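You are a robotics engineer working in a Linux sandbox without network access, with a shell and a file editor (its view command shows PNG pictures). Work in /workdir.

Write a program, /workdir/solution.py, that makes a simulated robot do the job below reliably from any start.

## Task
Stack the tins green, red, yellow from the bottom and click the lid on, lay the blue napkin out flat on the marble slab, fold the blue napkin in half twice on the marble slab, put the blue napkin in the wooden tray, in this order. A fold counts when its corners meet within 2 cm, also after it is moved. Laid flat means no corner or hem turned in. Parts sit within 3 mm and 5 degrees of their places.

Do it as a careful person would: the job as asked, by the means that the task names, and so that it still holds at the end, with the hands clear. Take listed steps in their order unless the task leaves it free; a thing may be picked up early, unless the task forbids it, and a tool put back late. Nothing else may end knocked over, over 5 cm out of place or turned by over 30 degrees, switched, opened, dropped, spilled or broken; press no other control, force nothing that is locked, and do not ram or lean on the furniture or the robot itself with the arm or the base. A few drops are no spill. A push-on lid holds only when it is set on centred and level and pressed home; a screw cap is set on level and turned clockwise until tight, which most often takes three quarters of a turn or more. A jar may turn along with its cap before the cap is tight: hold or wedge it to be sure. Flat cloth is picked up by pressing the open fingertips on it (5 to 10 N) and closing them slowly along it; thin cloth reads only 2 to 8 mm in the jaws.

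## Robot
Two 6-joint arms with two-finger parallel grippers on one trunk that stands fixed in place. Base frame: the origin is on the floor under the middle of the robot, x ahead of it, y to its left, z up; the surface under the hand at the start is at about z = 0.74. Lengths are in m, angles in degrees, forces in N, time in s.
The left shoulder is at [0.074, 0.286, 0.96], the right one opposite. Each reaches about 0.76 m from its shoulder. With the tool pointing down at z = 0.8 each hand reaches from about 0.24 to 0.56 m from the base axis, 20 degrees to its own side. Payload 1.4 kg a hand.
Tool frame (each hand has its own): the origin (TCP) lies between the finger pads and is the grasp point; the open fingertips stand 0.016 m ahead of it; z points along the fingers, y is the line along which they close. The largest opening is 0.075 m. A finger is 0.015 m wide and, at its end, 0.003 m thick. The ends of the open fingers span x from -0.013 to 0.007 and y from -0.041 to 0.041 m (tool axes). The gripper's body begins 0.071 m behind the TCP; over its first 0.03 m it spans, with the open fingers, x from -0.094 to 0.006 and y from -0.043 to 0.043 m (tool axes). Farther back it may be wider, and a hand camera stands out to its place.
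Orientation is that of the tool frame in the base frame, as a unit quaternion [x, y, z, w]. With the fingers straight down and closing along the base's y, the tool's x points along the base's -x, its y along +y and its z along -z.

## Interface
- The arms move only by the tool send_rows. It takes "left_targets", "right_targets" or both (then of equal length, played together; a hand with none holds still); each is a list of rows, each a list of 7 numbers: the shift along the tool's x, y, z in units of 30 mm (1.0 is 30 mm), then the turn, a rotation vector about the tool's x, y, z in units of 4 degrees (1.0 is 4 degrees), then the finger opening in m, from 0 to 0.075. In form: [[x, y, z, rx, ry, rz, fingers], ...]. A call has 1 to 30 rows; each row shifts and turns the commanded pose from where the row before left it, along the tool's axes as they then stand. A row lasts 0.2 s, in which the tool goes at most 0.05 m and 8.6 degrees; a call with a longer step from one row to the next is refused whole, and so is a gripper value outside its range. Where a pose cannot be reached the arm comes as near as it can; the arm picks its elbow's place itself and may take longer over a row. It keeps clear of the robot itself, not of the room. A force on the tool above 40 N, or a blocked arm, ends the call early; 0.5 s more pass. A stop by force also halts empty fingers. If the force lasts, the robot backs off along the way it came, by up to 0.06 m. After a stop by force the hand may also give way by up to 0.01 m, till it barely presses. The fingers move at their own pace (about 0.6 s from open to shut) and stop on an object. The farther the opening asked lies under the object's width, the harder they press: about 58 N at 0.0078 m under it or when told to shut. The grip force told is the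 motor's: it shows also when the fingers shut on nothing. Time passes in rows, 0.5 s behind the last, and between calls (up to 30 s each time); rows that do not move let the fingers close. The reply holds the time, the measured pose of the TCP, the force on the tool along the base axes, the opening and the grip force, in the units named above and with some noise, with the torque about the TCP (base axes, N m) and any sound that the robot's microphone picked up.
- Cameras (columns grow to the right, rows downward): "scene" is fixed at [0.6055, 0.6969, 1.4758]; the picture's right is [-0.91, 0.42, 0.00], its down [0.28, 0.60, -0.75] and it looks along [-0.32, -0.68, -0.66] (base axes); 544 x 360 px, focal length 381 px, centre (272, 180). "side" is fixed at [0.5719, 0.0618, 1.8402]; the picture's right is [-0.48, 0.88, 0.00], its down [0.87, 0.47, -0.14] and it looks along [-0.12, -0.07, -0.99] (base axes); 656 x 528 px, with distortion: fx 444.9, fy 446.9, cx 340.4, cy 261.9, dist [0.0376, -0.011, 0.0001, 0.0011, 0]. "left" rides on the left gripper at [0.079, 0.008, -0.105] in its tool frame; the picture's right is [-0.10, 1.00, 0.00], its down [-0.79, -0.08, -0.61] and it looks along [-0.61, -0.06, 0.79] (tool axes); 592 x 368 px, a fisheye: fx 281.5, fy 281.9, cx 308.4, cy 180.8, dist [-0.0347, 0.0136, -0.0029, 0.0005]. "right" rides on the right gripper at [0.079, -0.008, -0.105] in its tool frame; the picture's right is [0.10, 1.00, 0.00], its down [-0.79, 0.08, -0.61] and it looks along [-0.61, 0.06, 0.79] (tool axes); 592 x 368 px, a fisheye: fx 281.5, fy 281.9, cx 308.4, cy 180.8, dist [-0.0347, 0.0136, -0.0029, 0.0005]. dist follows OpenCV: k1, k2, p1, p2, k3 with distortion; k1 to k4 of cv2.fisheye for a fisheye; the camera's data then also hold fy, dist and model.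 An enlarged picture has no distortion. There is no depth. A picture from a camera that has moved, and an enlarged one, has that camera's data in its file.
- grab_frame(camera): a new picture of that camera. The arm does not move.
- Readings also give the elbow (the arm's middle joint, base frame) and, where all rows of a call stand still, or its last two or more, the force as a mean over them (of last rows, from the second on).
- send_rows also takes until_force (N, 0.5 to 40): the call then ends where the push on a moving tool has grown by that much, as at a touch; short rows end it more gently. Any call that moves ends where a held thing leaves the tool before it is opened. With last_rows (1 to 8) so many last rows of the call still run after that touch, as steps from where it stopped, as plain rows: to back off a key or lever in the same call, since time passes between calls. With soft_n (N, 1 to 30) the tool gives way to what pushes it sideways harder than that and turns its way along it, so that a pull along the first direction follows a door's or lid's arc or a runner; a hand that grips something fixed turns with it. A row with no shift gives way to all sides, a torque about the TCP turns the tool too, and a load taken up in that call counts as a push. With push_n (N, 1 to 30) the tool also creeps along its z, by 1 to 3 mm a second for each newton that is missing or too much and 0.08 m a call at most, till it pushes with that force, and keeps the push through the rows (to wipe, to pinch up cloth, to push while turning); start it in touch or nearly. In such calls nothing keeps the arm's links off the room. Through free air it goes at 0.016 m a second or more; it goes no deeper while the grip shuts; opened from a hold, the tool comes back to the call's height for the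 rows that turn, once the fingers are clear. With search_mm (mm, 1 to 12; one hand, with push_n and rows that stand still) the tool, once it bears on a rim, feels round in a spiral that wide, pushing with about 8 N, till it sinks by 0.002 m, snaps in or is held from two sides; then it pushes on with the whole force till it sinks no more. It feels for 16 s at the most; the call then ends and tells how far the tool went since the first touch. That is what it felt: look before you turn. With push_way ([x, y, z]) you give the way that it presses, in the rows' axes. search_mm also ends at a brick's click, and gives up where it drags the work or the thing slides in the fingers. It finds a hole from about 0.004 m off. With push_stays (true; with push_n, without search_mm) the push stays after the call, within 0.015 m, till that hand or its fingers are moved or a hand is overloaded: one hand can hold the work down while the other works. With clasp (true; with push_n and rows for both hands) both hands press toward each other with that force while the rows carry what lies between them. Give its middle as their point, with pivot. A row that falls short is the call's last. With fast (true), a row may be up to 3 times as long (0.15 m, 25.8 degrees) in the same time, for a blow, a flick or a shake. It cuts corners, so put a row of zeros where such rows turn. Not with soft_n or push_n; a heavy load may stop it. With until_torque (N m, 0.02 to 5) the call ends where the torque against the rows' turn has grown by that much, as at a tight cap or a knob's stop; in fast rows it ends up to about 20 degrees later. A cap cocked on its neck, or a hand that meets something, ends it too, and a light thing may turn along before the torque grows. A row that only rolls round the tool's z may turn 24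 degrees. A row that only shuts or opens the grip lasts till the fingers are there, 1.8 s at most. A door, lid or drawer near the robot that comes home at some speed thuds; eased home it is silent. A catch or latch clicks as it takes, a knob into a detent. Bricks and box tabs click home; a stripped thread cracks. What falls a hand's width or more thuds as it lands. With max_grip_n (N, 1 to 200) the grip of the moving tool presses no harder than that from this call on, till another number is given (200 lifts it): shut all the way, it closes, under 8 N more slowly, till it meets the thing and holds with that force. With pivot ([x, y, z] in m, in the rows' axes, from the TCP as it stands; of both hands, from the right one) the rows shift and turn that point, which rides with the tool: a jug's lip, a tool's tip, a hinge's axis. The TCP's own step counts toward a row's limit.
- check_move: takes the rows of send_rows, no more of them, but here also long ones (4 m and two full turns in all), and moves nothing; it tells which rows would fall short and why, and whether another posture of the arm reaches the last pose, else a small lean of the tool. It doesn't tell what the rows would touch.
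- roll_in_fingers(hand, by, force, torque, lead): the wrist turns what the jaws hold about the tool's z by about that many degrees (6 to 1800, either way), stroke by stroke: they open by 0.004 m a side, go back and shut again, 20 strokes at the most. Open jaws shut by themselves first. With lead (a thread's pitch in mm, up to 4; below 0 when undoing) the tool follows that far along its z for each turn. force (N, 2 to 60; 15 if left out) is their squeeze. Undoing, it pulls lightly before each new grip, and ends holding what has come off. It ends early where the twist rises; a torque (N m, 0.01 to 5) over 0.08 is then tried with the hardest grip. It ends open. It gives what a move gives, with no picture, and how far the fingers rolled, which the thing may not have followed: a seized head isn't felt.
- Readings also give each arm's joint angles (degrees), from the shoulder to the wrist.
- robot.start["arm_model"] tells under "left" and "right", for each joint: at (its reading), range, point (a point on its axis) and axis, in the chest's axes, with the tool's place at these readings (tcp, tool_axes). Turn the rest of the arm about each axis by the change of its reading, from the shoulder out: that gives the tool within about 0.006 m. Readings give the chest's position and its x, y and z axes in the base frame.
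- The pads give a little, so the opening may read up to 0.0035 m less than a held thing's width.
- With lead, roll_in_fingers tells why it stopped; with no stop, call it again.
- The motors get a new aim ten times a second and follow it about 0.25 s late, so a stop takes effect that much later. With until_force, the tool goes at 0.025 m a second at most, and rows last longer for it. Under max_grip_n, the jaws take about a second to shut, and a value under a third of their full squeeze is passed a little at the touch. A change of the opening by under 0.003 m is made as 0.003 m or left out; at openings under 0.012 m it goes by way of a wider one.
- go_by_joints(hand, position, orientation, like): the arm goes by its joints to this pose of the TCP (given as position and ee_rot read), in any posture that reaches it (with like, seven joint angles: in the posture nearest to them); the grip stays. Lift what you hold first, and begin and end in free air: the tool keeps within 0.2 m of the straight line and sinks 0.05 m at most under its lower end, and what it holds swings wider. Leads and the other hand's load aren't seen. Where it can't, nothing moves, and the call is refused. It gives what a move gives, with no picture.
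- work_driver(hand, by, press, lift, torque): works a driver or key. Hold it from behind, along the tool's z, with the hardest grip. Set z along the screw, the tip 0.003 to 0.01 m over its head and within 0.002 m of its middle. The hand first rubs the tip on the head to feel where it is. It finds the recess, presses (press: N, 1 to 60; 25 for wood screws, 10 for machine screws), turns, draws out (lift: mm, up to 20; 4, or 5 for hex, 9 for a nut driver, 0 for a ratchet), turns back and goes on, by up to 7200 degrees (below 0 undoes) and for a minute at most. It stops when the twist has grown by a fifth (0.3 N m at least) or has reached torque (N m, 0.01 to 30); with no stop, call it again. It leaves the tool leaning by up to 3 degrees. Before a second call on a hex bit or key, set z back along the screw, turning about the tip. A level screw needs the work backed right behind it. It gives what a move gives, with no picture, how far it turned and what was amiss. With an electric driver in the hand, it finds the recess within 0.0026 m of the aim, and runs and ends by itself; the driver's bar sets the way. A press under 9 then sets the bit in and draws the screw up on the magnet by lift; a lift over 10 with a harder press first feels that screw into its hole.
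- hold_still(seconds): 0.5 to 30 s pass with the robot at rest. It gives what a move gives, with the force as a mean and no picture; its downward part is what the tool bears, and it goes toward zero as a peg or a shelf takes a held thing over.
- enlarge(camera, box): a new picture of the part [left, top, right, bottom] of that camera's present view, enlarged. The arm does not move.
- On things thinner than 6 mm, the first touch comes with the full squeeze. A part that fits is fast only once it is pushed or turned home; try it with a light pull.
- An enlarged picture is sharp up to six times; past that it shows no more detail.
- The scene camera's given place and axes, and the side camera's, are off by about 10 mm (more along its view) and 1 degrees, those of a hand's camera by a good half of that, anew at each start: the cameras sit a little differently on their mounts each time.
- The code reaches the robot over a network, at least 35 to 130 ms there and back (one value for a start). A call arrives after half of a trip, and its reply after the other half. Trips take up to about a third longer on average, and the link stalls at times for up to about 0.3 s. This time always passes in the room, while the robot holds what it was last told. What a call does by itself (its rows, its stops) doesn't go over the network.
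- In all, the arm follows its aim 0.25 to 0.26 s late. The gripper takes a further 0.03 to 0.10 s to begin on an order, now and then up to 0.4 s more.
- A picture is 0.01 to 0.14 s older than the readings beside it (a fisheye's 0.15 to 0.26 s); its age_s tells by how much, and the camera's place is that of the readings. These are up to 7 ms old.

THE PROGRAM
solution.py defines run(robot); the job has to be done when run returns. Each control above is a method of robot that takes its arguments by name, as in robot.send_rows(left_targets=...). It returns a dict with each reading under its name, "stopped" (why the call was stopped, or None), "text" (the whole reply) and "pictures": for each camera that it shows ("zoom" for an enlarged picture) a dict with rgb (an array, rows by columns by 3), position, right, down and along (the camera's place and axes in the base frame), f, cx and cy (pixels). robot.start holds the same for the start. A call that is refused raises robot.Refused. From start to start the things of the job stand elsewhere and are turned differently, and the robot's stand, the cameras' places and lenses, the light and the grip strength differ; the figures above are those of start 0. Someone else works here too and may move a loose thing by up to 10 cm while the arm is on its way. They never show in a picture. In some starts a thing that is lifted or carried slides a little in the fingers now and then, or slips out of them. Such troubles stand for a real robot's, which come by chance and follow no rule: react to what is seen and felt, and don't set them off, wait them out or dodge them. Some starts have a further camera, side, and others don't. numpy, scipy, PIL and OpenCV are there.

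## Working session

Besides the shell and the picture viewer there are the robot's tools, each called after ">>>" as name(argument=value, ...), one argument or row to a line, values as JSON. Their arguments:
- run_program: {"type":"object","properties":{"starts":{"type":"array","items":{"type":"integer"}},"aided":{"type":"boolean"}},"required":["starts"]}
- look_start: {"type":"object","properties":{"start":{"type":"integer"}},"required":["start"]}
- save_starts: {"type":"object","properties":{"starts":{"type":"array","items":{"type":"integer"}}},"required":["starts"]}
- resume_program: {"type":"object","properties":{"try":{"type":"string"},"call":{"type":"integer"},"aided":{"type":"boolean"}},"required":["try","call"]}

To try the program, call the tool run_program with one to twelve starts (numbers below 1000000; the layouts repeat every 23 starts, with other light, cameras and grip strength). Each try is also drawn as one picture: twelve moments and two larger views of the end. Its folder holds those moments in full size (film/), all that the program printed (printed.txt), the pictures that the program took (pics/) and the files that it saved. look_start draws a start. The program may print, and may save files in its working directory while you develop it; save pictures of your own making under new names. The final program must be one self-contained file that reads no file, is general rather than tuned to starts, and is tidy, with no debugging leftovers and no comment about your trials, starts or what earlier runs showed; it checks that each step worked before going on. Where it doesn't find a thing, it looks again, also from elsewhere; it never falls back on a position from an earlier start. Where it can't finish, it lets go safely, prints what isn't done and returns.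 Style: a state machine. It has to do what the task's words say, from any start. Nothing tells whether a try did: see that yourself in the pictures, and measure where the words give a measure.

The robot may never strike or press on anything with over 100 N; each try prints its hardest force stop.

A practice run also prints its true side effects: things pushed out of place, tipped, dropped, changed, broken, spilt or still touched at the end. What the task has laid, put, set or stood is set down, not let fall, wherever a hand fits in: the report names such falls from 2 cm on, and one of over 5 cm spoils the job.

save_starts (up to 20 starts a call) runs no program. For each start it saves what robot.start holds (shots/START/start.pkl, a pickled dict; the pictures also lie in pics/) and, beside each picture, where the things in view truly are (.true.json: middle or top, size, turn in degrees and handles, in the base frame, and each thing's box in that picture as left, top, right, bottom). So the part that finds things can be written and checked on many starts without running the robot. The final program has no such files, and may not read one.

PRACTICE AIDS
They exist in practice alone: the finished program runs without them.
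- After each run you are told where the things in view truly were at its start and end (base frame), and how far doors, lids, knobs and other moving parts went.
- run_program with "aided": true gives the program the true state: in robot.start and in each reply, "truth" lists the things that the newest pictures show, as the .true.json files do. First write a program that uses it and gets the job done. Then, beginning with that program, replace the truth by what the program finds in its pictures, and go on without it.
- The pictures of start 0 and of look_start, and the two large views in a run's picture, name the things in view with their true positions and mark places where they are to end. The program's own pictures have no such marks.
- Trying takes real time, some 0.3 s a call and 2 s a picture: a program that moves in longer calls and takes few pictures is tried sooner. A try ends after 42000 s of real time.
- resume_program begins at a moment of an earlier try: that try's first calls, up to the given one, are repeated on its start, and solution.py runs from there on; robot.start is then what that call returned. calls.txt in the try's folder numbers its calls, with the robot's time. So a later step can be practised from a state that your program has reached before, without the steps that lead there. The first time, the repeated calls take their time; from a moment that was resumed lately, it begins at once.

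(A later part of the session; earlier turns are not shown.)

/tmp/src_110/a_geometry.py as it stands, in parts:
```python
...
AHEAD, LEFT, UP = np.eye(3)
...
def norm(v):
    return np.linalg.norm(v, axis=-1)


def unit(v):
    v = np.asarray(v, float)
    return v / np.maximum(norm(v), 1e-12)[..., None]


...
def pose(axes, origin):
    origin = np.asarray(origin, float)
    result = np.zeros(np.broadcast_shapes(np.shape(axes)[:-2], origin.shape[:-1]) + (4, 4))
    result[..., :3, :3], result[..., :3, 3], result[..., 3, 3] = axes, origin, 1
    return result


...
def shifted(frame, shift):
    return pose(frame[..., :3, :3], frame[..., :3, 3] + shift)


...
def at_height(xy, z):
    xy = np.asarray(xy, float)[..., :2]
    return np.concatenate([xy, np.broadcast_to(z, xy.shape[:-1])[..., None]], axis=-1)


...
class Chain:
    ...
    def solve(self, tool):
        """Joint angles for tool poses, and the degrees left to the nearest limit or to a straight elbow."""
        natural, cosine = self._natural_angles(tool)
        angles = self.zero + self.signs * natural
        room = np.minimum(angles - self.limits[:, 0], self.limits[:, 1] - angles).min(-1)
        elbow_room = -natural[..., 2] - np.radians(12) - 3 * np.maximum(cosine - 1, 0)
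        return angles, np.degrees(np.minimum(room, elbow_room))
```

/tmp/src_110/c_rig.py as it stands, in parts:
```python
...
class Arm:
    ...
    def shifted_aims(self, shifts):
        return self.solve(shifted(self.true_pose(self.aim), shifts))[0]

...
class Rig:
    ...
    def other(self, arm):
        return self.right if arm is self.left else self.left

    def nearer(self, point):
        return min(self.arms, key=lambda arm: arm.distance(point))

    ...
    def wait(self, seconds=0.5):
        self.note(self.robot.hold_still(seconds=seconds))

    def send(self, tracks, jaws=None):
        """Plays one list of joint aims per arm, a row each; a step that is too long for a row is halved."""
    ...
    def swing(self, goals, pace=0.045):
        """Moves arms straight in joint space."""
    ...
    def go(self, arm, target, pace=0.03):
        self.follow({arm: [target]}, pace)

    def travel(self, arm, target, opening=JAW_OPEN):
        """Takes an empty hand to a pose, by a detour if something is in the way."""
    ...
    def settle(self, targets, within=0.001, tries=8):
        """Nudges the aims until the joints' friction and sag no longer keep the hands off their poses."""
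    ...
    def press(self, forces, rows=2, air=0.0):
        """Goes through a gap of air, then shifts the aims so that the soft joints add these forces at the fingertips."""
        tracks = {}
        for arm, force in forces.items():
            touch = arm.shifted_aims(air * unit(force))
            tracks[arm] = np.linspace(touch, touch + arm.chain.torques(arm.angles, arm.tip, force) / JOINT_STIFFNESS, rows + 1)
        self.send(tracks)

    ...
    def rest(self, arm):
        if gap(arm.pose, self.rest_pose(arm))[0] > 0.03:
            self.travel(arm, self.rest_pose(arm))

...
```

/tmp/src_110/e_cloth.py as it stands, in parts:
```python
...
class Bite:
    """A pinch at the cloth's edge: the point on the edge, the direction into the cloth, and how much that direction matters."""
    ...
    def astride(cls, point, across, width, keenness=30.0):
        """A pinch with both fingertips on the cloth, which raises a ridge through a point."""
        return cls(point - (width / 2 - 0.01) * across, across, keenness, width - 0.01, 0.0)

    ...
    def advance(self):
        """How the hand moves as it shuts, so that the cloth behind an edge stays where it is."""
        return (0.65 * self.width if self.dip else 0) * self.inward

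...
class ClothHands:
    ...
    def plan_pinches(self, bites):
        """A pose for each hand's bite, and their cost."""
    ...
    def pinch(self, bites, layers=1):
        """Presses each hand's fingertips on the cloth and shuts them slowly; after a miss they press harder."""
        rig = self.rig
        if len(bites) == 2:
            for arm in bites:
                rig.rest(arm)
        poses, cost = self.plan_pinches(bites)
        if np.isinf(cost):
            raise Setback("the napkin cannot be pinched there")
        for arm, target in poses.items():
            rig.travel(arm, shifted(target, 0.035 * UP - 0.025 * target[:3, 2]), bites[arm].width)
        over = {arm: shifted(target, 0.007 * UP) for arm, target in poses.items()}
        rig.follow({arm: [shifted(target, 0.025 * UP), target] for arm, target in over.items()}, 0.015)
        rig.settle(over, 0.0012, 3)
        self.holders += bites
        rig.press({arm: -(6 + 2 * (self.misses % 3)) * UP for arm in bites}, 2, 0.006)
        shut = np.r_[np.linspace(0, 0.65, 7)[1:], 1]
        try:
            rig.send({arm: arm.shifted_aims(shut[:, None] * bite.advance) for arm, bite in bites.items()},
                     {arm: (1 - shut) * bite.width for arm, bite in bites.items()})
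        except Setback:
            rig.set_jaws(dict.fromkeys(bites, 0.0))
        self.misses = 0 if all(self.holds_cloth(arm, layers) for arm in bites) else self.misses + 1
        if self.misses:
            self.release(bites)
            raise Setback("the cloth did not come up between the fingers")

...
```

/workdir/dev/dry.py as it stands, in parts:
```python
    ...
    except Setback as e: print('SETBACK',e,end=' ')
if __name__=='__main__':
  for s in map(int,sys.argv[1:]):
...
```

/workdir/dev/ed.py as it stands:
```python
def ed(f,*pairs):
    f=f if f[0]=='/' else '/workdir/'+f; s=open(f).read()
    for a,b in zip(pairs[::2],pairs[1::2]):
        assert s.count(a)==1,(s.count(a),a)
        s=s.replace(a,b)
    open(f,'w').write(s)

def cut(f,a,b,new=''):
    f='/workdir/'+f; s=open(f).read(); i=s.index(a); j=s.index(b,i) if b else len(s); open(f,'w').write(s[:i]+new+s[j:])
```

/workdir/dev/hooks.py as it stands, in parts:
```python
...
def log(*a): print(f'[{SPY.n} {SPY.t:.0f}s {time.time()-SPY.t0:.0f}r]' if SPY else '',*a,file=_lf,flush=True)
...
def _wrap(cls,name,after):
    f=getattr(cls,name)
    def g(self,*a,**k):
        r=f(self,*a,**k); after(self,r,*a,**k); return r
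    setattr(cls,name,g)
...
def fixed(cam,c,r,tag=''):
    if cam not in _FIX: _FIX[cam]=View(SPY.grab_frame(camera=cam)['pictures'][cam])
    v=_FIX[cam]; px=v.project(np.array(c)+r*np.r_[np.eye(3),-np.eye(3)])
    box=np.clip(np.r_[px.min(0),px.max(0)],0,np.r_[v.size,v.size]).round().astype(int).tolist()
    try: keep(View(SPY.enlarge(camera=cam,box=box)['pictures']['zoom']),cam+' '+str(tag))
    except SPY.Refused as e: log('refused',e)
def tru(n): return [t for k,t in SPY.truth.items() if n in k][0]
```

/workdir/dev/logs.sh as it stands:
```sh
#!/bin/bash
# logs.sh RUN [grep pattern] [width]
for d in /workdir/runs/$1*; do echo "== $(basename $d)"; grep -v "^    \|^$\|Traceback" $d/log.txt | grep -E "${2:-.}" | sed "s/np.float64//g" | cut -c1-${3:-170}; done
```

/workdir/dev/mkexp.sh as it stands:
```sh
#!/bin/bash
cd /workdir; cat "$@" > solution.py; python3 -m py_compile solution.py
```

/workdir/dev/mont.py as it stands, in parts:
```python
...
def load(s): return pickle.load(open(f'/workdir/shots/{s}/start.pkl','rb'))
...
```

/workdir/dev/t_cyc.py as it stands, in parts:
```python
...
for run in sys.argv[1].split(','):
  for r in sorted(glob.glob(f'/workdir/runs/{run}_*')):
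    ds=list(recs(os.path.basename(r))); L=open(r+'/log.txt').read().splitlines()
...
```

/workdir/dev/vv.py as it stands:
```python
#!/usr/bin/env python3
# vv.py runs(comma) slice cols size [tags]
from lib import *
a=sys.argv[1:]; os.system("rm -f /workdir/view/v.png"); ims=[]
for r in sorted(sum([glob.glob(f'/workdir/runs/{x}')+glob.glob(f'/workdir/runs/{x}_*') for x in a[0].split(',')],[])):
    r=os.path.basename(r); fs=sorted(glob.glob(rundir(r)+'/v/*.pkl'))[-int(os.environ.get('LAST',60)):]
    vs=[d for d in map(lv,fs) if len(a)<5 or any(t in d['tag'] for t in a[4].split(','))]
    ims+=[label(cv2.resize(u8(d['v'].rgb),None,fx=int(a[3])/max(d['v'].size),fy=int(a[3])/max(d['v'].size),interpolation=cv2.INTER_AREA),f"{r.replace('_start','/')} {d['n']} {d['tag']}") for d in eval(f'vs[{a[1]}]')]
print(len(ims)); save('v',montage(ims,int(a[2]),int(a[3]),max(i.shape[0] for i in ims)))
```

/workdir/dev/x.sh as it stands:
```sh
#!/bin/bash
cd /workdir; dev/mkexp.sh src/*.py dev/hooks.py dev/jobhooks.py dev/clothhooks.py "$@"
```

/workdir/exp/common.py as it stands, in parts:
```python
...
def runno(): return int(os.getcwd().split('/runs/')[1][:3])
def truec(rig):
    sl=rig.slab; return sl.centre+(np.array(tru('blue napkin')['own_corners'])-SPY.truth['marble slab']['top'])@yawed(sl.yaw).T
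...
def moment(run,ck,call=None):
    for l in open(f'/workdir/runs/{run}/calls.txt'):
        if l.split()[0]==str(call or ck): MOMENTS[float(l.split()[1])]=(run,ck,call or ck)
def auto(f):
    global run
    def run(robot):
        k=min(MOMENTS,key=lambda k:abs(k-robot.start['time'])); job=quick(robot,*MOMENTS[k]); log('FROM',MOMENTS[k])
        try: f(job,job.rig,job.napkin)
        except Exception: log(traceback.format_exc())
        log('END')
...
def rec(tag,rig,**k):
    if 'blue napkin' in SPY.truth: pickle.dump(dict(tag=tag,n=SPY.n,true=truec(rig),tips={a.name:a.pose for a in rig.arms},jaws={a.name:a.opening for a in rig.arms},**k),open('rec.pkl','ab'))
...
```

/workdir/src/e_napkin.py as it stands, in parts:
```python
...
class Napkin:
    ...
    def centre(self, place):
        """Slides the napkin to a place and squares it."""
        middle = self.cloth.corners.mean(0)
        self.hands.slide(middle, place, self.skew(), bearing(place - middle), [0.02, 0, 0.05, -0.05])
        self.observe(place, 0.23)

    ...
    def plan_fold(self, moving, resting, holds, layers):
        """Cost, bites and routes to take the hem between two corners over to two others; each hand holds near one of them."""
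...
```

View /workdir/view/v.png

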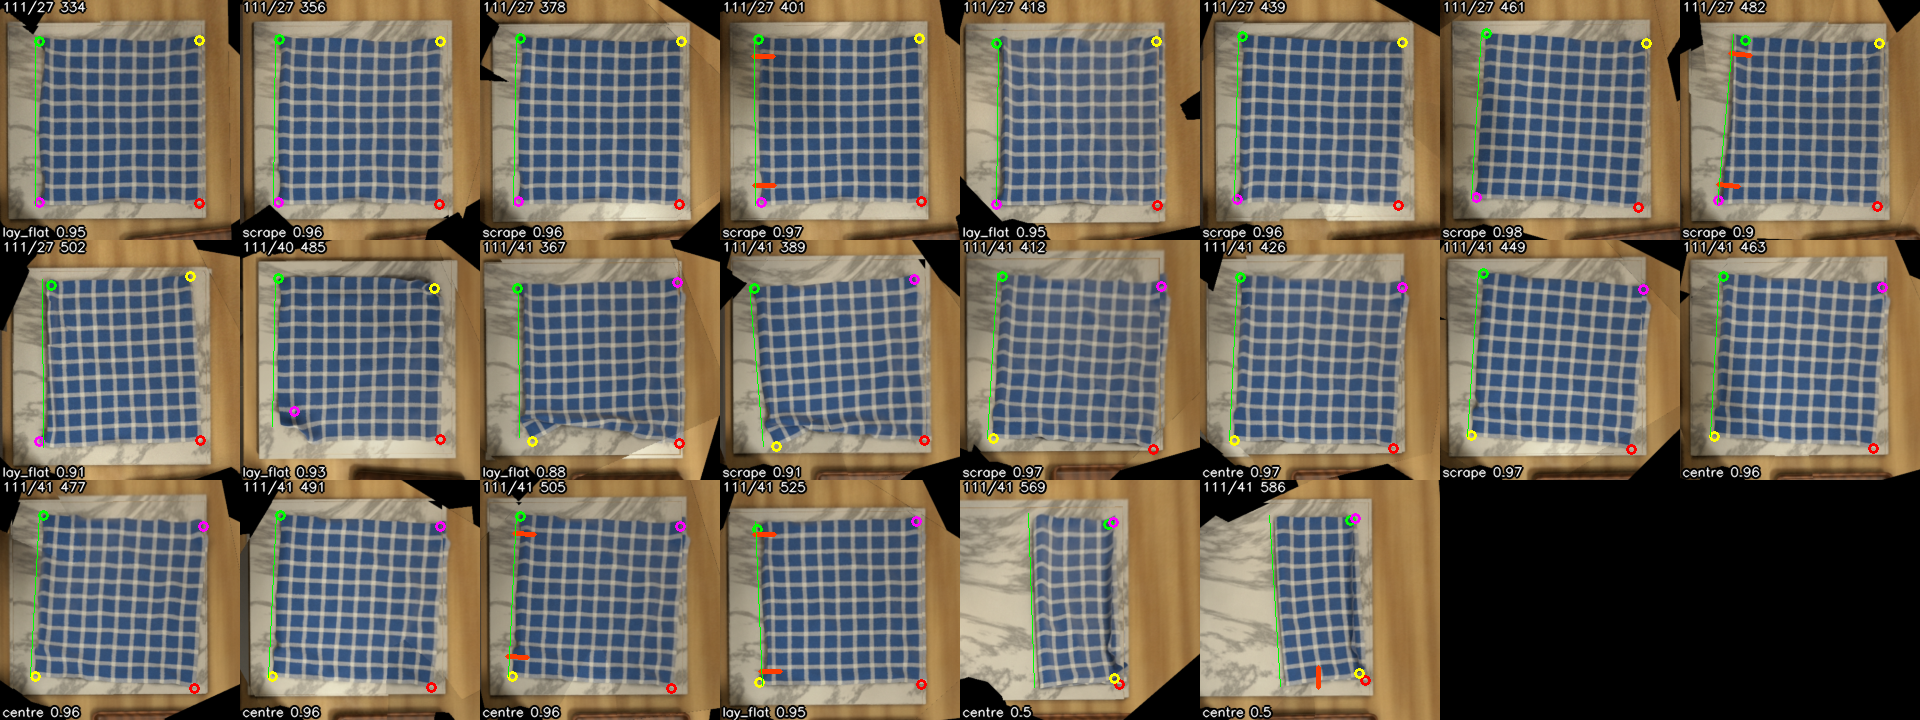

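```bash
cd /workdir; for s in 21 28 34 41; do echo "== $s"; awk '/STATE -> fold_once/{p=1} p' runs/111_start$s/log.txt | grep -E "est-true|release at|drawn|SPREAD|swatch" | sed 's/np.float64//g; s/, /,/g' | cut -c1-150; done; cd dev; LAST=100 python3 vv.py 111_start21,111_start28,111_start34,111_start41 : 5 380 scene
```

```text
== 21
[360 518s 1283r]   est-true [[4,0,-2],[10,-1,-16],[5,5,-6],[-7,10,0]]
[369 539s 1331r]   drawn [('left',2.3,[16,3,1],'yaw -92 z [ 0.    0.01 -1.  ]'),('right',1.5,[15,1,2],'yaw 89 z [ 0.02  0.3  -0.96]')]
[373 548s 1383r] SPREAD released [9,14] [[563,-159,9],[563,-168,7],[564,141,5],[553,143,14]] top 14
[387 566s 1402r]   swatch top shift [-4,-3] fit 0.94 true-found [[4,-1,3],[4,-10,1]]
[391 573s 1408r]   swatch top shift [-4,2] fit 0.75 true-found [[3,-6,-1],[-8,-4,8]]
[393 573s 1411r] SPREAD fold_once [9,14] [[563,-159,9],[563,-168,7],[564,141,5],[553,143,14]] top 14
[397 582s 1417r]   swatch top shift [-4,-2] fit 0.93 true-found [[4,-2,3],[4,-11,1]]
[401 590s 1424r]   swatch top shift [-4,2] fit 0.75 true-found [[3,-6,-1],[-8,-4,8]]
[402 595s 1428r]   est-true 
[409 606s 1456r]   release at [1.5]
[411 610s 1476r]   drawn [('left',24.7,[-24,-19,65],'yaw 1 z [ 0.56 -0.01 -0.83]')]
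[412 610s 1476r] SPREAD fold_twice [10,21] [[562,-153,10],[562,-163,9],[560,148,5],[542,150,15]] top 19
[419 622s 1487r]   swatch top shift [-2,-3] fit 0.93 true-found [[3,-1,4],[3,-11,3]]
[423 633s 1496r]   swatch top shift [-6,-1] fit 0.76 true-found [[6,-3,-1],[-12,-1,9]]
[424 638s 1500r]   est-true 
[430 650s 1524r]   drawn [('right',3.0,[5,-12,4],'yaw 10 z [ 0.67  0.11 -0.74]')]
[434 662s 1591r] SPREAD released [9,13,11,20,14,16] [[565,-155,5],[564,-164,6],[563,-145,13],[554,-155,4]] top 19
[444 673s 1629r] SPREAD smoothed [9,10,4,18,8,12] [[564,-156,3],[564,-165,3],[563,-147,6],[561,-158,3]] top 19
[450 680s 1637r]   swatch top shift [2,8] fit 0.84 true-found [[1,-5,-3],[1,-14,-3],[0,4,0],[-2,-7,-3]]
[454 684s 1641r] SPREAD fold_twice [9,10,4,18,8,12] [[564,-156,3],[564,-165,3],[563,-147,6],[561,-158,3]] top 19
[462 698s 1684r]   drawn [('left',2.7,[3,-10,5],'yaw 0 z [ 0.19 -0.12 -0.97]')]
[464 707s 1769r]   release at [2.3]
[472 718s 1784r]   swatch top shift [4,15] fit 0.8 true-found [[-5,-11,-2],[-6,-22,0],[-3,4,-1],[-9,-11,-2]]
[476 723s 1789r] SPREAD put_away [11,15,4,26,12,16] [[555,245,-1],[554,234,1],[557,260,0],[551,245,-1]] top 15
== 28
[345 503s 1300r]   est-true [[3,-6,-8],[1,-1,-1],[13,1,-16],[-1,4,-3]]
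[354 523s 1340r]   drawn [('left',2.2,[10,4,4],'yaw 86 z [ 0.01  0.5  -0.87]'),('right',7.0,[12,2,3],'yaw 88 z [ 0.02  0.49 -0.87]')]
[358 533s 1402r] SPREAD released [24,10] [[587,317,11],[566,25,10],[567,21,1],[574,335,2]] top 19
[369 550s 1418r]   swatch top shift [-1,1] fit 0.82 true-found [[3,1,4],[4,-3,-5]]
[372 553s 1421r]   swatch top shift [3,-4] fit 0.56 true-found [[1,-9,5],[-12,9,-4]]
[374 553s 1425r] SPREAD fold_once [24,10] [[587,317,11],[566,25,10],[567,21,1],[574,335,2]] top 19
[377 558s 1429r]   swatch top shift [-1,1] fit 0.89 true-found [[3,1,4],[4,-3,-5]]
[380 562s 1432r]   swatch top shift [4,0] fit 0.56 true-found [[0,-13,5],[-13,5,-4]]
[381 565s 1435r]   est-true 
[387 575s 1467r]   release at [1.9]
[389 578s 1488r]   drawn [('left',25.1,[-2,-18,72],'yaw -2 z [ 0.08 -0.03 -1.  ]')]
[390 578s 1489r] SPREAD fold_twice [24,10] [[587,322,8],[566,30,10],[568,25,1],[568,336,2]] top 18
[399 588s 1500r]   swatch top shift [1,-1] fit 0.88 true-found [[2,1,4],[4,-4,-5]]
[402 592s 1503r]   swatch top shift [-15,4] fit 0.66 true-found [[24,-6,2],[5,8,-4]]
[403 596s 1506r]   est-true 
[410 606s 1539r]   drawn [('left',3.5,[6,-20,2],'yaw 2 z [ 0.1  -0.03 -0.99]')]
[414 617s 1599r] SPREAD released [29,30,15,2,17,17] [[596,30,10],[569,28,1],[568,26,1],[582,26,11]] top 32
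[425 629s 1645r] SPREAD smoothed [28,29,12,2,17,17] [[596,30,9],[569,28,1],[568,26,1],[584,27,8]] top 32
[434 639s 1654r]   swatch top shift [-2,0] fit 0.96 true-found [[6,2,3],[-21,0,-5],[-22,-2,-5],[-6,-1,2]]
[435 639s 1655r] SPREAD fold_twice [28,29,12,2,17,17] [[596,30,9],[569,28,1],[568,26,1],[584,27,8]] top 32
== 34
[361 570s 1564r]   est-true [[1,1,-2],[-1,1,-5],[2,5,-1],[-5,0,-2]]
[369 591s 1606r]   drawn [('left',3.6,[15,9,4],'yaw -88 z [ 0.    0.12 -0.99]'),('right',1.8,[20,6,5],'yaw 92 z [ 0.02  0.67 -0.74]')]
[373 601s 1666r] SPREAD released [13,17] [[553,75,5],[557,83,14],[533,383,13],[521,382,1]] top 21
[384 617s 1680r]   swatch top shift [-1,15] fit 0.53 true-found [[0,-10,0],[4,-2,9]]
[387 620s 1683r]   swatch top shift [-6,4] fit 0.83 true-found [[-5,1,8],[-17,0,-4]]
[389 620s 1687r] SPREAD fold_once [13,17] [[553,75,5],[557,83,14],[533,383,13],[521,382,1]] top 21
[406 642s 1742r]   swatch top shift [7,6] fit 0.6 true-found [[-3,-11,0],[2,-4,8]]
[409 645s 1745r]   swatch top shift [3,-1] fit 0.74 true-found [[-5,5,7],[-17,5,-5]]
[410 649s 1748r]   est-true 
[417 659s 1783r]   release at [1.8]
[419 662s 1797r]   drawn [('left',24.8,[-1,-17,74],'yaw -3 z [ 0.01 -0.01 -1.  ]')]
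[420 662s 1798r] SPREAD fold_twice [13,16] [[512,102,5],[517,110,14],[524,410,13],[514,405,1]] top 18
[440 691s 1866r]   swatch top shift [7,11] fit 0.66 true-found [[-5,-10,-1],[0,-2,8]]
[443 694s 1870r]   swatch top shift [3,4] fit 0.88 true-found [[-6,2,7],[-15,0,-5]]
[444 696s 1872r]   est-true 
[448 703s 1894r]   release at [1.8]
[450 707s 1911r]   drawn [('left',24.8,[0,-12,73],'yaw -1 z [ 0. -0. -1.]')]
[451 707s 1911r] SPREAD fold_twice [12,16] [[517,90,6],[522,98,14],[521,401,13],[515,393,1]] top 20
[460 718s 1923r]   swatch top shift [4,9] fit 0.63 true-found [[-5,-13,0],[0,-5,8]]
[463 721s 1926r]   swatch top shift [2,3] fit 0.85 true-found [[-8,5,7],[-14,-3,-5]]
[464 725s 1928r]   est-true 
[470 734s 1969r]   release at [1.6]
[472 738s 2003r]   drawn [('left',24.6,[-2,-14,73],'yaw -1 z [-0.   -0.01 -1.  ]')]
[473 738s 2004r] SPREAD fold_twice [14,16] [[516,93,6],[522,103,14],[520,407,12],[515,397,1]] top 20
[479 746s 2012r]   swatch top shift [7,7] fit 0.6 true-found [[-6,-13,0],[0,-3,8]]
[482 749s 2016r]   swatch top shift [3,3] fit 0.82 true-found [[-6,6,6],[-11,-4,-5]]
[483 752s 2018r]   est-true 
[488 761s 2045r]   drawn [('left',4.2,[1,-15,4],'yaw -0 z [ 0.01 -0.01 -1.  ]')]
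[492 772s 2108r] SPREAD released [14,34,25] [[515,91,6],[524,100,12],[519,124,13],[538,304,2]] top 35
[502 782s 2154r] SPREAD smoothed [13,34,25] [[516,91,6],[525,99,10],[522,124,12],[538,304,2]] top 35
[511 792s 2164r]   swatch top shift [9,0] fit 0.64 true-found [[-16,-10,0],[-7,-2,4],[-10,23,6]]
== 41
[525 772s 1886r]   est-true [[4,-14,-1],[1,-6,-1],[0,-5,-4],[12,5,-4]]
[534 790s 1918r]   drawn [('left',3.4,[21,7,5],'yaw -91 z [ 0.03  0.21 -0.98]'),('right',2.3,[14,4,4],'yaw 89 z [-0.    0.4  -0.92]')]
[538 800s 1988r] SPREAD released [25,14] [[561,184,1],[549,172,20],[522,-125,12],[530,-129,1]] top 20
[550 816s 2003r]   swatch top shift [-6,-2] fit 0.67 true-found [[4,4,6],[12,0,-5]]
[554 825s 2010r]   swatch top shift [-13,9] fit 0.91 true-found [[13,6,-5],[1,-6,14]]
[556 825s 2015r] SPREAD fold_once [25,14] [[561,184,1],[549,172,20],[522,-125,12],[530,-129,1]] top 20
[590 897s 2159r]   swatch top shift [-6,-4] fit 0.7 true-found [[3,5,7],[12,2,-5]]
[594 905s 2165r]   swatch top shift [-10,6] fit 0.91 true-found [[15,7,-3],[4,-6,14]]
[595 908s 2167r]   est-true 
[600 916s 2196r]   drawn [('left',3.0,[7,-19,7],'yaw 1 z [ 0.41 -0.02 -0.91]')]
[604 928s 2243r] SPREAD released [18,25,23,16,15,6] [[522,-129,18],[514,-127,2],[516,-111,2],[521,-114,1]] top 25
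[614 939s 2275r] SPREAD smoothed [14,25,22,13,8,6] [[525,-135,7],[523,-123,1],[516,-112,1],[521,-115,0]] top 17
[621 953s 2287r]   swatch top shift [0,-5] fit 0.95 true-found [[2,-4,1],[0,8,-5],[-6,19,-5],[-1,16,-6]]
[625 958s 2293r] SPREAD fold_twice [14,25,22,13,8,6] [[525,-135,7],[523,-123,1],[516,-112,1],[521,-115,0]] top 17
[633 973s 2336r]   drawn [('left',1.9,[-3,-12,7],'yaw -0 z [-0.01 -0.12 -0.99]')]
[635 982s 2398r]   release at [1.7]
[643 993s 2417r]   swatch top shift [2,12] fit 0.94 true-found [[2,-3,1],[-8,-14,-2],[-15,-1,-4],[-8,-2,-5]]
[647 996s 2421r] SPREAD put_away [15,18,12,15,12,7] [[531,295,2],[521,284,-1],[514,297,-3],[521,296,-4]] top 16
14
```

View /workdir/view/v.png

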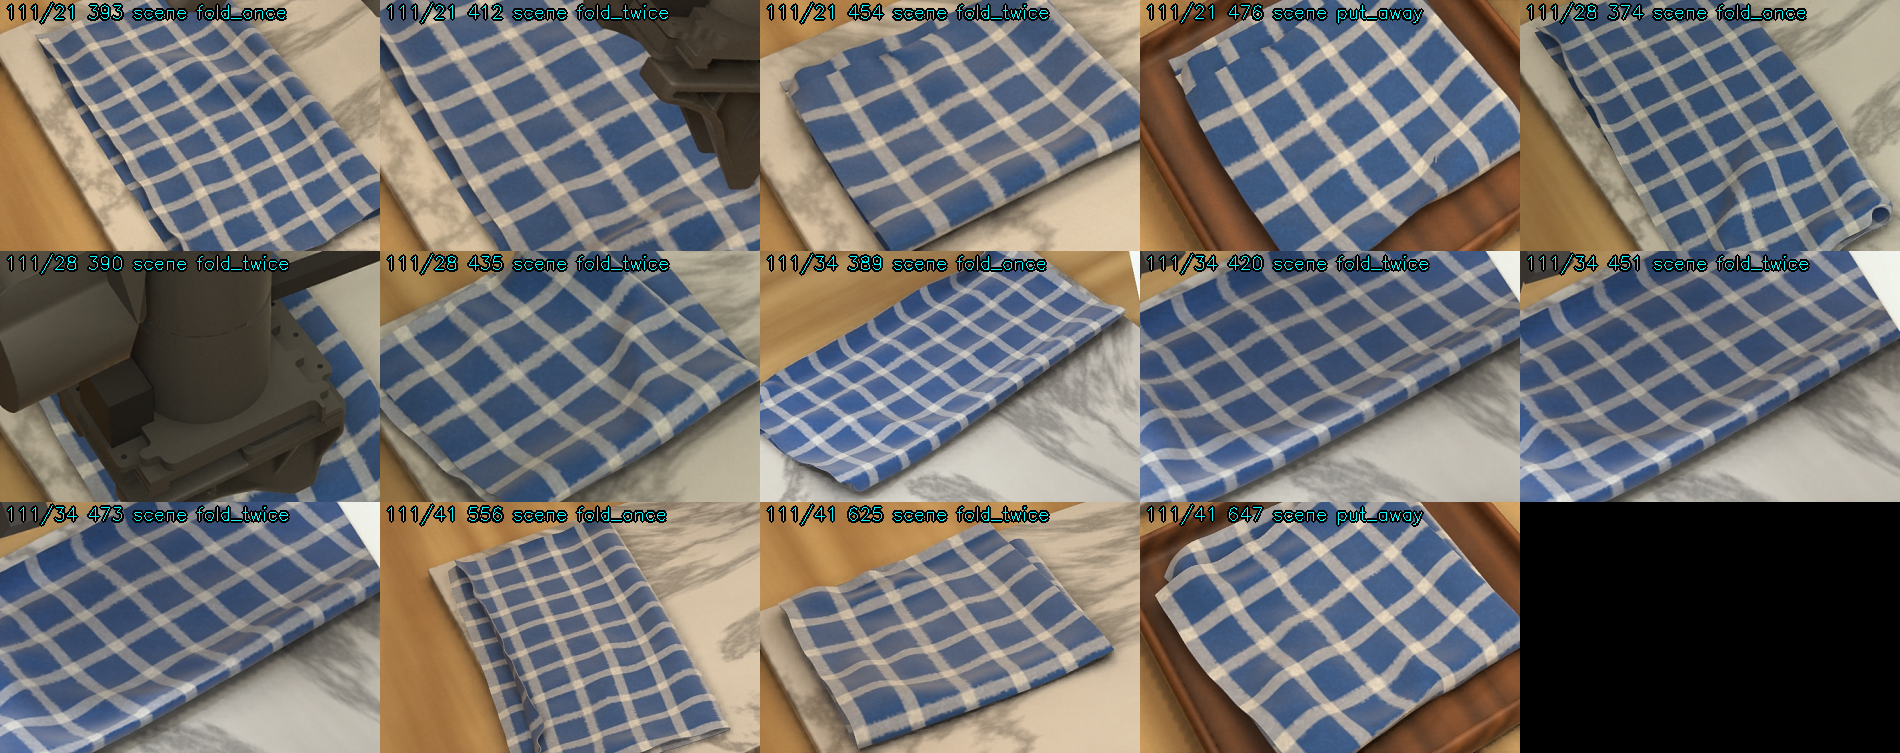

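```bash
cd /workdir/dev && cat > t_fold.py <<'EOF'
from lib import *
mm=lambda x:(np.array(x)*1e3).round().astype(int).tolist()
def recs(r):
    out=[]
    try:
        with open(r+'/rec.pkl','rb') as f:
            while 1: out.append(pickle.load(f))
    except (EOFError,FileNotFoundError): pass
    return out
if __name__=='__main__':
  for run in sys.argv[1].split(','):
    for r in sorted(glob.glob(f'/workdir/runs/{run}_*')):
        R=recs(r)
        for a,p,b in zip(R,R[1:],R[2:]):
            if (a['tag'],p['tag'],b['tag'])!=('before','pinched','after'): continue
            for h,(edge,inw) in a['bites'].items():
                t=a['true']; F=np.array([inw,np.cross(UP,inw),UP]).T; land=a['routes'][h][-1][:3,3]; end=at_height(land+0.033*inw,edge[2])
                L=a['layers']; mv=np.argsort(norm(t-edge))[:L]; rs=np.argsort(norm(t-end))[:L]
                s=f"{os.path.basename(r)} L{L} {h[0]} jaw {p['jaws'][h]*1e3:.1f} tip {mm((p['tips'][h][:3,3]-edge)@F)} z {p['tips'][h][:3,2].round(1)} {a['routes'][h][-1][:3,2].round(1)}"
                for i in mv:
                    u=(t[i]-edge)@F; w=(b['true'][i]-end)@F
                    s+=f" | c {mm(u)} pin {mm((p['true'][i]-edge)@F)} EXEC {mm(w-u*[-1,1,0])}"
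                s+=f" | rest pin {mm(((p['true']-t)@F)[rs[0],:2])} all {[mm(((b['true']-t)@F)[i,:2]) for i in rs]}"
                print(s.replace(', ',','))
EOF
python3 t_fold.py 099,101,102,103,111 | sort -k2,2 -s
```

```text
099_start15 L1 l jaw 2.4 tip [18,4,4] z [-0.   0.4 -0.9] [ 0.   0.4 -0.9] | c [-2,28,1] pin [15,24,1] EXEC [-7,-7,11] | rest pin [-8,4] all [[-9,6]]
099_start15 L1 r jaw 2.1 tip [24,2,2] z [-0.   0.6 -0.8] [ 0.3  0.6 -0.7] | c [0,-22,1] pin [19,-12,16] EXEC [-10,-9,1] | rest pin [-3,1] all [[-5,-5]]
111_start21 L1 l jaw 2.3 tip [25,3,1] z [ 0.  0. -1.] [ 0.3 -0.  -1. ] | c [7,16,0] pin [25,20,4] EXEC [-10,5,14] | rest pin [-2,-2] all [[-2,-1]]
111_start21 L1 r jaw 1.5 tip [24,1,2] z [ 0.   0.3 -1. ] [ 0.   0.3 -1. ] | c [-4,-26,2] pin [8,-20,1] EXEC [-15,0,9] | rest pin [-6,-5] all [[-1,-11]]
111_start28 L1 l jaw 2.2 tip [19,5,4] z [ 0.   0.5 -0.9] [ 0.1  0.5 -0.9] | c [0,21,3] pin [6,14,1] EXEC [7,-10,11] | rest pin [-8,0] all [[5,5]]
111_start28 L1 r jaw 7.0 tip [21,3,3] z [ 0.   0.5 -0.9] [ 0.2  0.5 -0.8] | c [-2,-20,8] pin [18,-11,23] EXEC [-10,-1,10] | rest pin [-8,0] all [[-5,-1]]
111_start34 L1 l jaw 3.6 tip [24,8,4] z [ 0.   0.1 -1. ] [ 0.   0.1 -1. ] | c [5,24,2] pin [26,23,10] EXEC [8,-12,13] | rest pin [-4,-5] all [[-7,-9]]
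111_start34 L1 r jaw 1.8 tip [29,6,5] z [ 0.   0.7 -0.7] [ 0.2  0.6 -0.8] | c [0,-26,2] pin [12,-18,12] EXEC [16,-5,14] | rest pin [-12,-9] all [[12,-13]]
111_start41 L1 l jaw 3.4 tip [30,8,5] z [ 0.   0.2 -1. ] [ 0.3  0.2 -0.9] | c [-12,20,4] pin [23,16,1] EXEC [-5,-5,20] | rest pin [-3,-1] all [[18,-3]]
111_start41 L1 r jaw 2.3 tip [23,4,4] z [-0.   0.4 -0.9] [ 0.   0.4 -0.9] | c [-5,-11,1] pin [12,-12,1] EXEC [-19,-9,12] | rest pin [-9,-1] all [[-5,-4]]
099_start15 L2 l jaw 2.8 tip [24,0,2] z [ 0. -0. -1.] [ 0. -0. -1.] | c [-6,55,1] pin [-3,38,1] EXEC [-21,-10,30] | c [5,59,11] pin [2,50,20] EXEC [3,-3,9] | rest pin [-7,0] all [[-1,0],[-5,0]]
101_start15 L2 l jaw 2.8 tip [23,-1,2] z [ 0. -0. -1.] [ 0. -0. -1.] | c [-5,65,1] pin [-6,54,1] EXEC [-16,0,20] | c [6,69,11] pin [6,68,17] EXEC [-6,0,2] | rest pin [-6,0] all [[-1,1],[-5,1]]
102_start15 L2 l jaw 2.8 tip [25,1,2] z [ 0. -0. -1.] [ 0. -0. -1.] | c [-6,55,1] pin [-1,41,1] EXEC [-15,-3,15] | c [5,59,11] pin [11,59,19] EXEC [-5,1,2] | rest pin [-6,1] all [[0,1],[-6,1]]
103_start15 L2 l jaw 2.8 tip [24,0,2] z [ 0. -0. -1.] [ 0. -0. -1.] | c [-6,65,1] pin [-7,54,1] EXEC [-17,2,18] | c [6,69,11] pin [5,69,16] EXEC [-5,3,1] | rest pin [-7,0] all [[0,-1],[-7,0]]
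111_start21 L2 r jaw 3.0 tip [21,5,4] z [ 0.7  0.1 -0.7] [ 0.7  0.1 -0.7] | c [6,55,15] pin [4,54,18] EXEC [-4,0,4] | c [9,73,5] pin [7,69,7] EXEC [-11,-8,13] | rest pin [-1,0] all [[1,2],[2,3]]
111_start28 L2 l jaw 3.5 tip [29,5,2] z [ 0.1 -0.  -1. ] [ 0.1 -0.3 -1. ] | c [7,79,2] pin [6,69,4] EXEC [-10,1,11] | c [22,97,8] pin [16,88,5] EXEC [1,-3,10] | rest pin [-1,0] all [[-1,0],[2,3]]
111_start34 L2 l jaw 4.2 tip [24,1,4] z [ 0. -0. -1.] [-0. -0. -1.] | c [15,66,1] pin [15,68,1] EXEC [-192,23,2] | c [5,71,12] pin [4,73,10] EXEC [-22,0,13] | rest pin [0,0] all [[2,-1],[3,2]]
111_start41 L2 l jaw 3.0 tip [28,7,7] z [ 0.4 -0.  -0.9] [ 0.4 -0.2 -0.9] | c [16,79,20] pin [10,75,17] EXEC [12,-14,2] | c [3,90,3] pin [-3,76,2] EXEC [1,-17,18] | rest pin [-3,0] all [[0,6],[0,2]]
```

```bash
cd /workdir && cat > exp/k.py <<'EOF'
FOLD_TOLERANCE=np.inf
moment('099_start15',322)
def pairs(rig,tag):
    c=truec(rig); d=cdist(c,c); out=[]
    for i in range(4):
        for j in range(i):
            if d[i,j]<0.1: out.append((i,j,mm(c[i]-c[j]),mm(c[j]-[0,0,rig.slab.centre[2]])))
    log('PAIRS',tag,out,'top',mm(tru('blue napkin')['top_z']-0.75))
def stamp(rig,h,spot,along,force=10,w=0.06):
    arm=rig.nearer(spot); rig.rest(rig.other(arm))
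    p=h.plan_pinches({arm:Bite.astride(spot,along,w)})[0][arm]
    rig.travel(arm,shifted(p,0.035*UP),w); rig.go(arm,shifted(p,0.02*UP),0.01); rig.settle({arm:shifted(p,0.02*UP)},0.0012,3)
    rig.send({arm:arm.shifted_aims(-0.014*UP*np.array([[0.5],[1]]))}); rig.press({arm:-force*UP},3,0.006); rig.wait(1.0); log('  tip',mm(arm.tip-spot)); pairs(rig,'pressed')
    rig.swing({arm:arm.solve(shifted(arm.pose,0.002*UP))[0]},0.015); rig.go(arm,shifted(p,0.035*UP),0.015); pairs(rig,'lifted')
def f(job,rig,n):
    r=runno(); h=n.hands; c=n.cloth.corners; pairs(rig,'start')
    along=unit(c[3]-c[0]); inward=np.cross(along,UP)
    for s in (0.85,0.15,0.5):
        stamp(rig,h,c[0]+s*(c[3]-c[0])+0.012*inward,along)
    for a in rig.arms: rig.rest(a)
    fixed('scene',n.cloth.centre,0.14,'end'); fixed('scene',c[3],0.05,'end')
auto(f)
EOF
dev/x.sh exp/common.py exp/k.py && python3 -c "import solution"
```

```text
(no output)
```

>>> resume_program(
  try="099_start15",
  call=322,
  aided=true,
)

```text
start 15: the program ran to its end; ended at 483 s after 33 calls; force stops 0; side effects: none; picture: runs/112_start15/film.png
truly, at the start (base frame, m): green tiffin tin middle [0.295, 0.54, 0.763], turned -90.0 degrees; red tiffin tin middle [0.307, 0.056, 0.763], turned -113.0 degrees; yellow tiffin tin middle [0.277, 0.66, 0.763], turned 119.0 degrees; tiffin lid middle [0.272, -0.083, 0.754], turned 131.0 degrees; blue napkin middle [0.556, 0.024, 0.76], its own corners [[0.559, 0.053, 0.741], [0.631, -0.002, 0.742], [0.59, 0.061, 0.778], [0.464, 0.024, 0.741]], 21% lying open; marble slab top [0.41, 0.29, 0.75], turned -90.0 degrees; lunch tray top [0.468, 0.6, 0.745], turned -89.0 degrees; wooden tray middle [0.468, 0.6, 0.751], turned -89.0 degrees
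truly, at the end (base frame, m): green tiffin tin middle [0.295, 0.54, 0.763], turned -90.0 degrees; red tiffin tin middle [0.295, 0.541, 0.803], turned -43.0 degrees; yellow tiffin tin middle [0.295, 0.542, 0.843], turned 121.0 degrees; tiffin lid middle [0.295, 0.542, 0.874], turned -148.0 degrees; blue napkin middle [0.481, 0.292, 0.752], its own corners [[0.55, 0.444, 0.761], [0.545, 0.455, 0.751], [0.563, 0.144, 0.751], [0.558, 0.143, 0.751]], 50% lying open; marble slab top [0.41, 0.29, 0.75], turned -90.0 degrees; lunch tray top [0.468, 0.6, 0.745], turned -89.0 degrees; wooden tray middle [0.468, 0.6, 0.751], turned -89.0 degrees
```

```bash
cd /workdir && dev/logs.sh 112 "PAIRS|tip|SETB|Err" 170; cd dev; python3 vv.py 112 : 2 600 scene
```

```text
== 112_start15
[322 446s 0r] PAIRS start [(1, 0, [-5, 11, -10], [550, 446, 11]), (3, 2, [-5, -1, 0], [564, 146, 1])] top 15
[330 456s 32r]   tip [2, 1, 2]
[330 456s 32r] PAIRS pressed [(1, 0, [-5, 11, -10], [550, 446, 11]), (3, 2, [-5, -1, 0], [564, 146, 1])] top 15
[332 459s 40r] PAIRS lifted [(1, 0, [-5, 11, -10], [550, 446, 11]), (3, 2, [-5, -1, 0], [564, 146, 1])] top 15
[339 467s 60r]   tip [2, 0, 2]
[339 467s 60r] PAIRS pressed [(1, 0, [-5, 11, -10], [550, 446, 11]), (3, 2, [-5, -1, 0], [564, 146, 1])] top 15
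[341 469s 69r] PAIRS lifted [(1, 0, [-5, 11, -10], [550, 446, 11]), (3, 2, [-5, -1, 0], [564, 146, 1])] top 14
[349 478s 90r]   tip [2, 0, 2]
[349 478s 90r] PAIRS pressed [(1, 0, [-5, 11, -10], [550, 446, 11]), (3, 2, [-5, -1, 0], [564, 146, 1])] top 15
[351 480s 96r] PAIRS lifted [(1, 0, [-5, 11, -10], [550, 446, 11]), (3, 2, [-5, -1, 0], [564, 146, 1])] top 14
2
```

View /workdir/view/v.png

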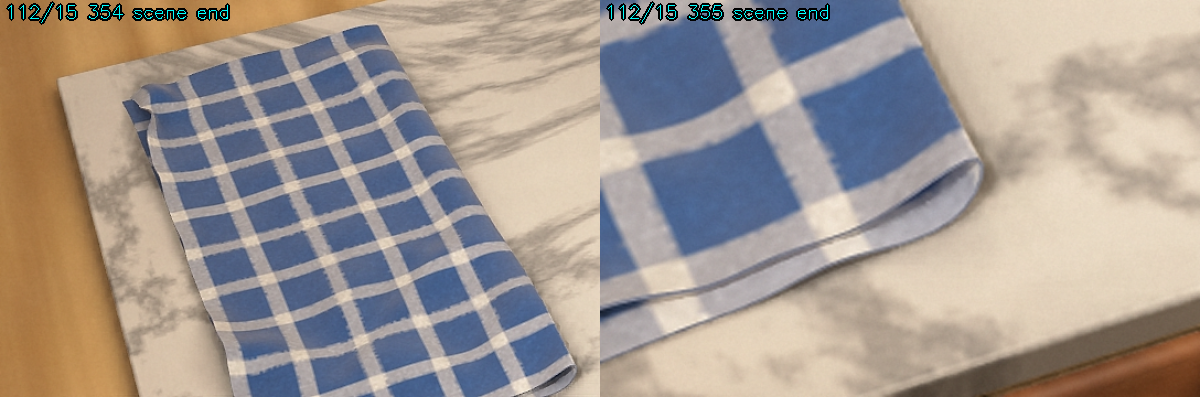

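```bash
cd /workdir && python3 - <<'EOF'
import sys,re; sys.path.insert(0,'dev')
from ed import *
ed('src/e_cloth.py',"return (0.65 * self.width if self.dip else 0) * self.inward","return (PP['adv'] * self.width if self.dip else 0) * self.inward",
"rig.press({arm: -(6 + 2 * (self.misses % 3)) * UP for arm in bites}, 2, 0.006)",
"rig.press({arm: -(6 + 2 * (self.misses % 3)) * UP for arm in bites}, 2, 0.006)\n        rig.press({arm: PP['pre'] * bite.inward for arm, bite in bites.items()}, 1)")
EOF
cat > exp/k.py <<'EOF'
FOLD_TOLERANCE=np.inf
moment('099_start15',295)
PP={}
def f(job,rig,n):
    r=runno(); h=n.hands; c=n.cloth.corners
    PP.update({113:dict(adv=0.55,pre=2.5,dip=2),114:dict(adv=0.5,pre=4,dip=2),115:dict(adv=0.55,pre=2.5,dip=5)}[r])
    _,bites,routes=n.plan_fold(c[[0,3]],c[1:3],{rig.left:1,rig.right:0},1)
    for b in bites.values(): b.dip=np.radians(PP['dip'])
    t0=truec(rig)
    def st(*a,**k):
        if h.holders: log('ST',[(mm(a.tip-b.middle),round(float(np.degrees(a.pose[2,1]*np.sign(a.pose[:3,1]@b.inward))),1),round(a.opening*1e3,1)) for a,b in bites.items()],mm(truec(rig)-t0))
    _wrap(Rig,'send',st)
    h.pinch(bites)
auto(f)
EOF
dev/x.sh exp/common.py exp/k.py && python3 -c "import solution"
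```

```text
(no output)
```

>>> resume_program(
  try="099_start15",
  call=295,
  aided=true,
)

```text
start 15: the program ran to its end; ended at 414 s after 9 calls; force stops 0; side effects: lunch napkin is still touched; picture: runs/113_start15/film.png
truly, at the start (base frame, m): green tiffin tin middle [0.295, 0.54, 0.763], turned -90.0 degrees; red tiffin tin middle [0.307, 0.056, 0.763], turned -113.0 degrees; yellow tiffin tin middle [0.277, 0.66, 0.763], turned 119.0 degrees; tiffin lid middle [0.272, -0.083, 0.754], turned 131.0 degrees; blue napkin middle [0.556, 0.024, 0.76], its own corners [[0.559, 0.053, 0.741], [0.631, -0.002, 0.742], [0.59, 0.061, 0.778], [0.464, 0.024, 0.741]], 21% lying open; marble slab top [0.41, 0.29, 0.75], turned -90.0 degrees; lunch tray top [0.468, 0.6, 0.745], turned -89.0 degrees; wooden tray middle [0.468, 0.6, 0.751], turned -89.0 degrees
truly, at the end (base frame, m): green tiffin tin middle [0.295, 0.54, 0.763], turned -90.0 degrees; red tiffin tin middle [0.295, 0.541, 0.803], turned -43.0 degrees; yellow tiffin tin middle [0.295, 0.542, 0.843], turned 121.0 degrees; tiffin lid middle [0.295, 0.542, 0.874], turned -148.0 degrees; blue napkin middle [0.41, 0.29, 0.752], its own corners [[0.282, 0.436, 0.751], [0.553, 0.45, 0.751], [0.57, 0.149, 0.751], [0.289, 0.135, 0.754]], 88% lying open; marble slab top [0.41, 0.29, 0.75], turned -90.0 degrees; lunch tray top [0.468, 0.6, 0.745], turned -89.0 degrees; wooden tray middle [0.468, 0.6, 0.751], turned -89.0 degrees
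```

>>> resume_program(
  try="099_start15",
  call=295,
  aided=true,
)

```text
start 15: the program ran to its end; ended at 414 s after 9 calls; force stops 0; side effects: lunch napkin is still touched; picture: runs/114_start15/film.png
truly, at the start (base frame, m): green tiffin tin middle [0.295, 0.54, 0.763], turned -90.0 degrees; red tiffin tin middle [0.307, 0.056, 0.763], turned -113.0 degrees; yellow tiffin tin middle [0.277, 0.66, 0.763], turned 119.0 degrees; tiffin lid middle [0.272, -0.083, 0.754], turned 131.0 degrees; blue napkin middle [0.556, 0.024, 0.76], its own corners [[0.559, 0.053, 0.741], [0.631, -0.002, 0.742], [0.59, 0.061, 0.778], [0.464, 0.024, 0.741]], 21% lying open; marble slab top [0.41, 0.29, 0.75], turned -90.0 degrees; lunch tray top [0.468, 0.6, 0.745], turned -89.0 degrees; wooden tray middle [0.468, 0.6, 0.751], turned -89.0 degrees
truly, at the end (base frame, m): green tiffin tin middle [0.295, 0.54, 0.763], turned -90.0 degrees; red tiffin tin middle [0.295, 0.541, 0.803], turned -43.0 degrees; yellow tiffin tin middle [0.295, 0.542, 0.843], turned 121.0 degrees; tiffin lid middle [0.295, 0.542, 0.874], turned -148.0 degrees; blue napkin middle [0.415, 0.286, 0.753], its own corners [[0.292, 0.43, 0.752], [0.554, 0.45, 0.751], [0.578, 0.149, 0.751], [0.3, 0.136, 0.768]], 87% lying open; marble slab top [0.41, 0.29, 0.75], turned -90.0 degrees; lunch tray top [0.468, 0.6, 0.745], turned -89.0 degrees; wooden tray middle [0.468, 0.6, 0.751], turned -89.0 degrees
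```

>>> resume_program(
  try="099_start15",
  call=295,
  aided=true,
)

```text
start 15: the program ran to its end; ended at 419 s after 12 calls; force stops 0; side effects: none; picture: runs/115_start15/film.png
truly, at the start (base frame, m): green tiffin tin middle [0.295, 0.54, 0.763], turned -90.0 degrees; red tiffin tin middle [0.307, 0.056, 0.763], turned -113.0 degrees; yellow tiffin tin middle [0.277, 0.66, 0.763], turned 119.0 degrees; tiffin lid middle [0.272, -0.083, 0.754], turned 131.0 degrees; blue napkin middle [0.556, 0.024, 0.76], its own corners [[0.559, 0.053, 0.741], [0.631, -0.002, 0.742], [0.59, 0.061, 0.778], [0.464, 0.024, 0.741]], 21% lying open; marble slab top [0.41, 0.29, 0.75], turned -90.0 degrees; lunch tray top [0.468, 0.6, 0.745], turned -89.0 degrees; wooden tray middle [0.468, 0.6, 0.751], turned -89.0 degrees
truly, at the end (base frame, m): green tiffin tin middle [0.295, 0.54, 0.763], turned -90.0 degrees; red tiffin tin middle [0.295, 0.541, 0.803], turned -43.0 degrees; yellow tiffin tin middle [0.295, 0.542, 0.843], turned 121.0 degrees; tiffin lid middle [0.295, 0.542, 0.874], turned -148.0 degrees; blue napkin middle [0.407, 0.288, 0.752], its own corners [[0.251, 0.429, 0.751], [0.552, 0.451, 0.751], [0.572, 0.149, 0.751], [0.268, 0.128, 0.761]], 93% lying open; marble slab top [0.41, 0.29, 0.75], turned -90.0 degrees; lunch tray top [0.468, 0.6, 0.745], turned -89.0 degrees; wooden tray middle [0.468, 0.6, 0.751], turned -89.0 degrees
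```

```bash
cd /workdir && for r in 113 114 115; do dev/logs.sh $r "ST |SETB|Err" 190; done
```

```text
== 113_start15
[302 411s 13r] ST [([-2, 4, 4], 1.5, 38.1), ([-1, 1, 2], 1.6, 37.8)] [[0, -1, 0], [0, 0, 0], [0, 0, 0], [0, -1, 0]]
[303 412s 18r] ST [([-1, 3, 4], 1.7, 38.1), ([2, 0, 2], 1.9, 37.8)] [[0, -1, 0], [0, 0, 0], [0, 0, 0], [1, 0, 0]]
[304 414s 26r] ST [([30, 6, 5], 3.9, 1.8), ([31, 2, 3], 3.4, 1.8)] [[41, -3, 0], [-1, 1, 0], [2, 0, 0], [27, 9, 3]]
== 114_start15
[302 411s 13r] ST [([-1, 4, 4], 1.7, 38.1), ([-3, 1, 2], 1.6, 37.8)] [[0, -1, 0], [0, 0, 0], [0, 0, 0], [0, -1, 0]]
[303 412s 17r] ST [([1, 3, 4], 2.1, 38.1), ([2, 0, 2], 2.2, 38.1)] [[0, -1, 0], [0, 0, 0], [0, 0, 0], [2, -1, 0]]
[304 414s 25r] ST [([40, 8, 7], 6.5, 1.8), ([37, 1, 3], 5.2, 1.8)] [[51, -9, 1], [0, 1, 0], [10, 0, 0], [38, 10, 17]]
== 115_start15
[303 412s 13r] ST [([-2, 5, 5], 4.6, 37.8), ([-3, 1, 2], 4.6, 37.4)] [[0, 0, 0], [0, 0, 0], [0, 0, 0], [0, 0, 0]]
[304 413s 15r] ST [([0, 4, 5], 5.0, 38.1), ([0, 0, 3], 5.0, 37.8)] [[0, 0, 0], [0, 0, 0], [0, 0, 0], [0, 0, 0]]
[305 415s 23r] ST [([24, 4, 4], 6.2, 0.0), ([26, 0, 2], 5.8, 1.4)] [[45, -4, 0], [-2, 2, 0], [4, 0, 0], [28, 5, 12]]
```

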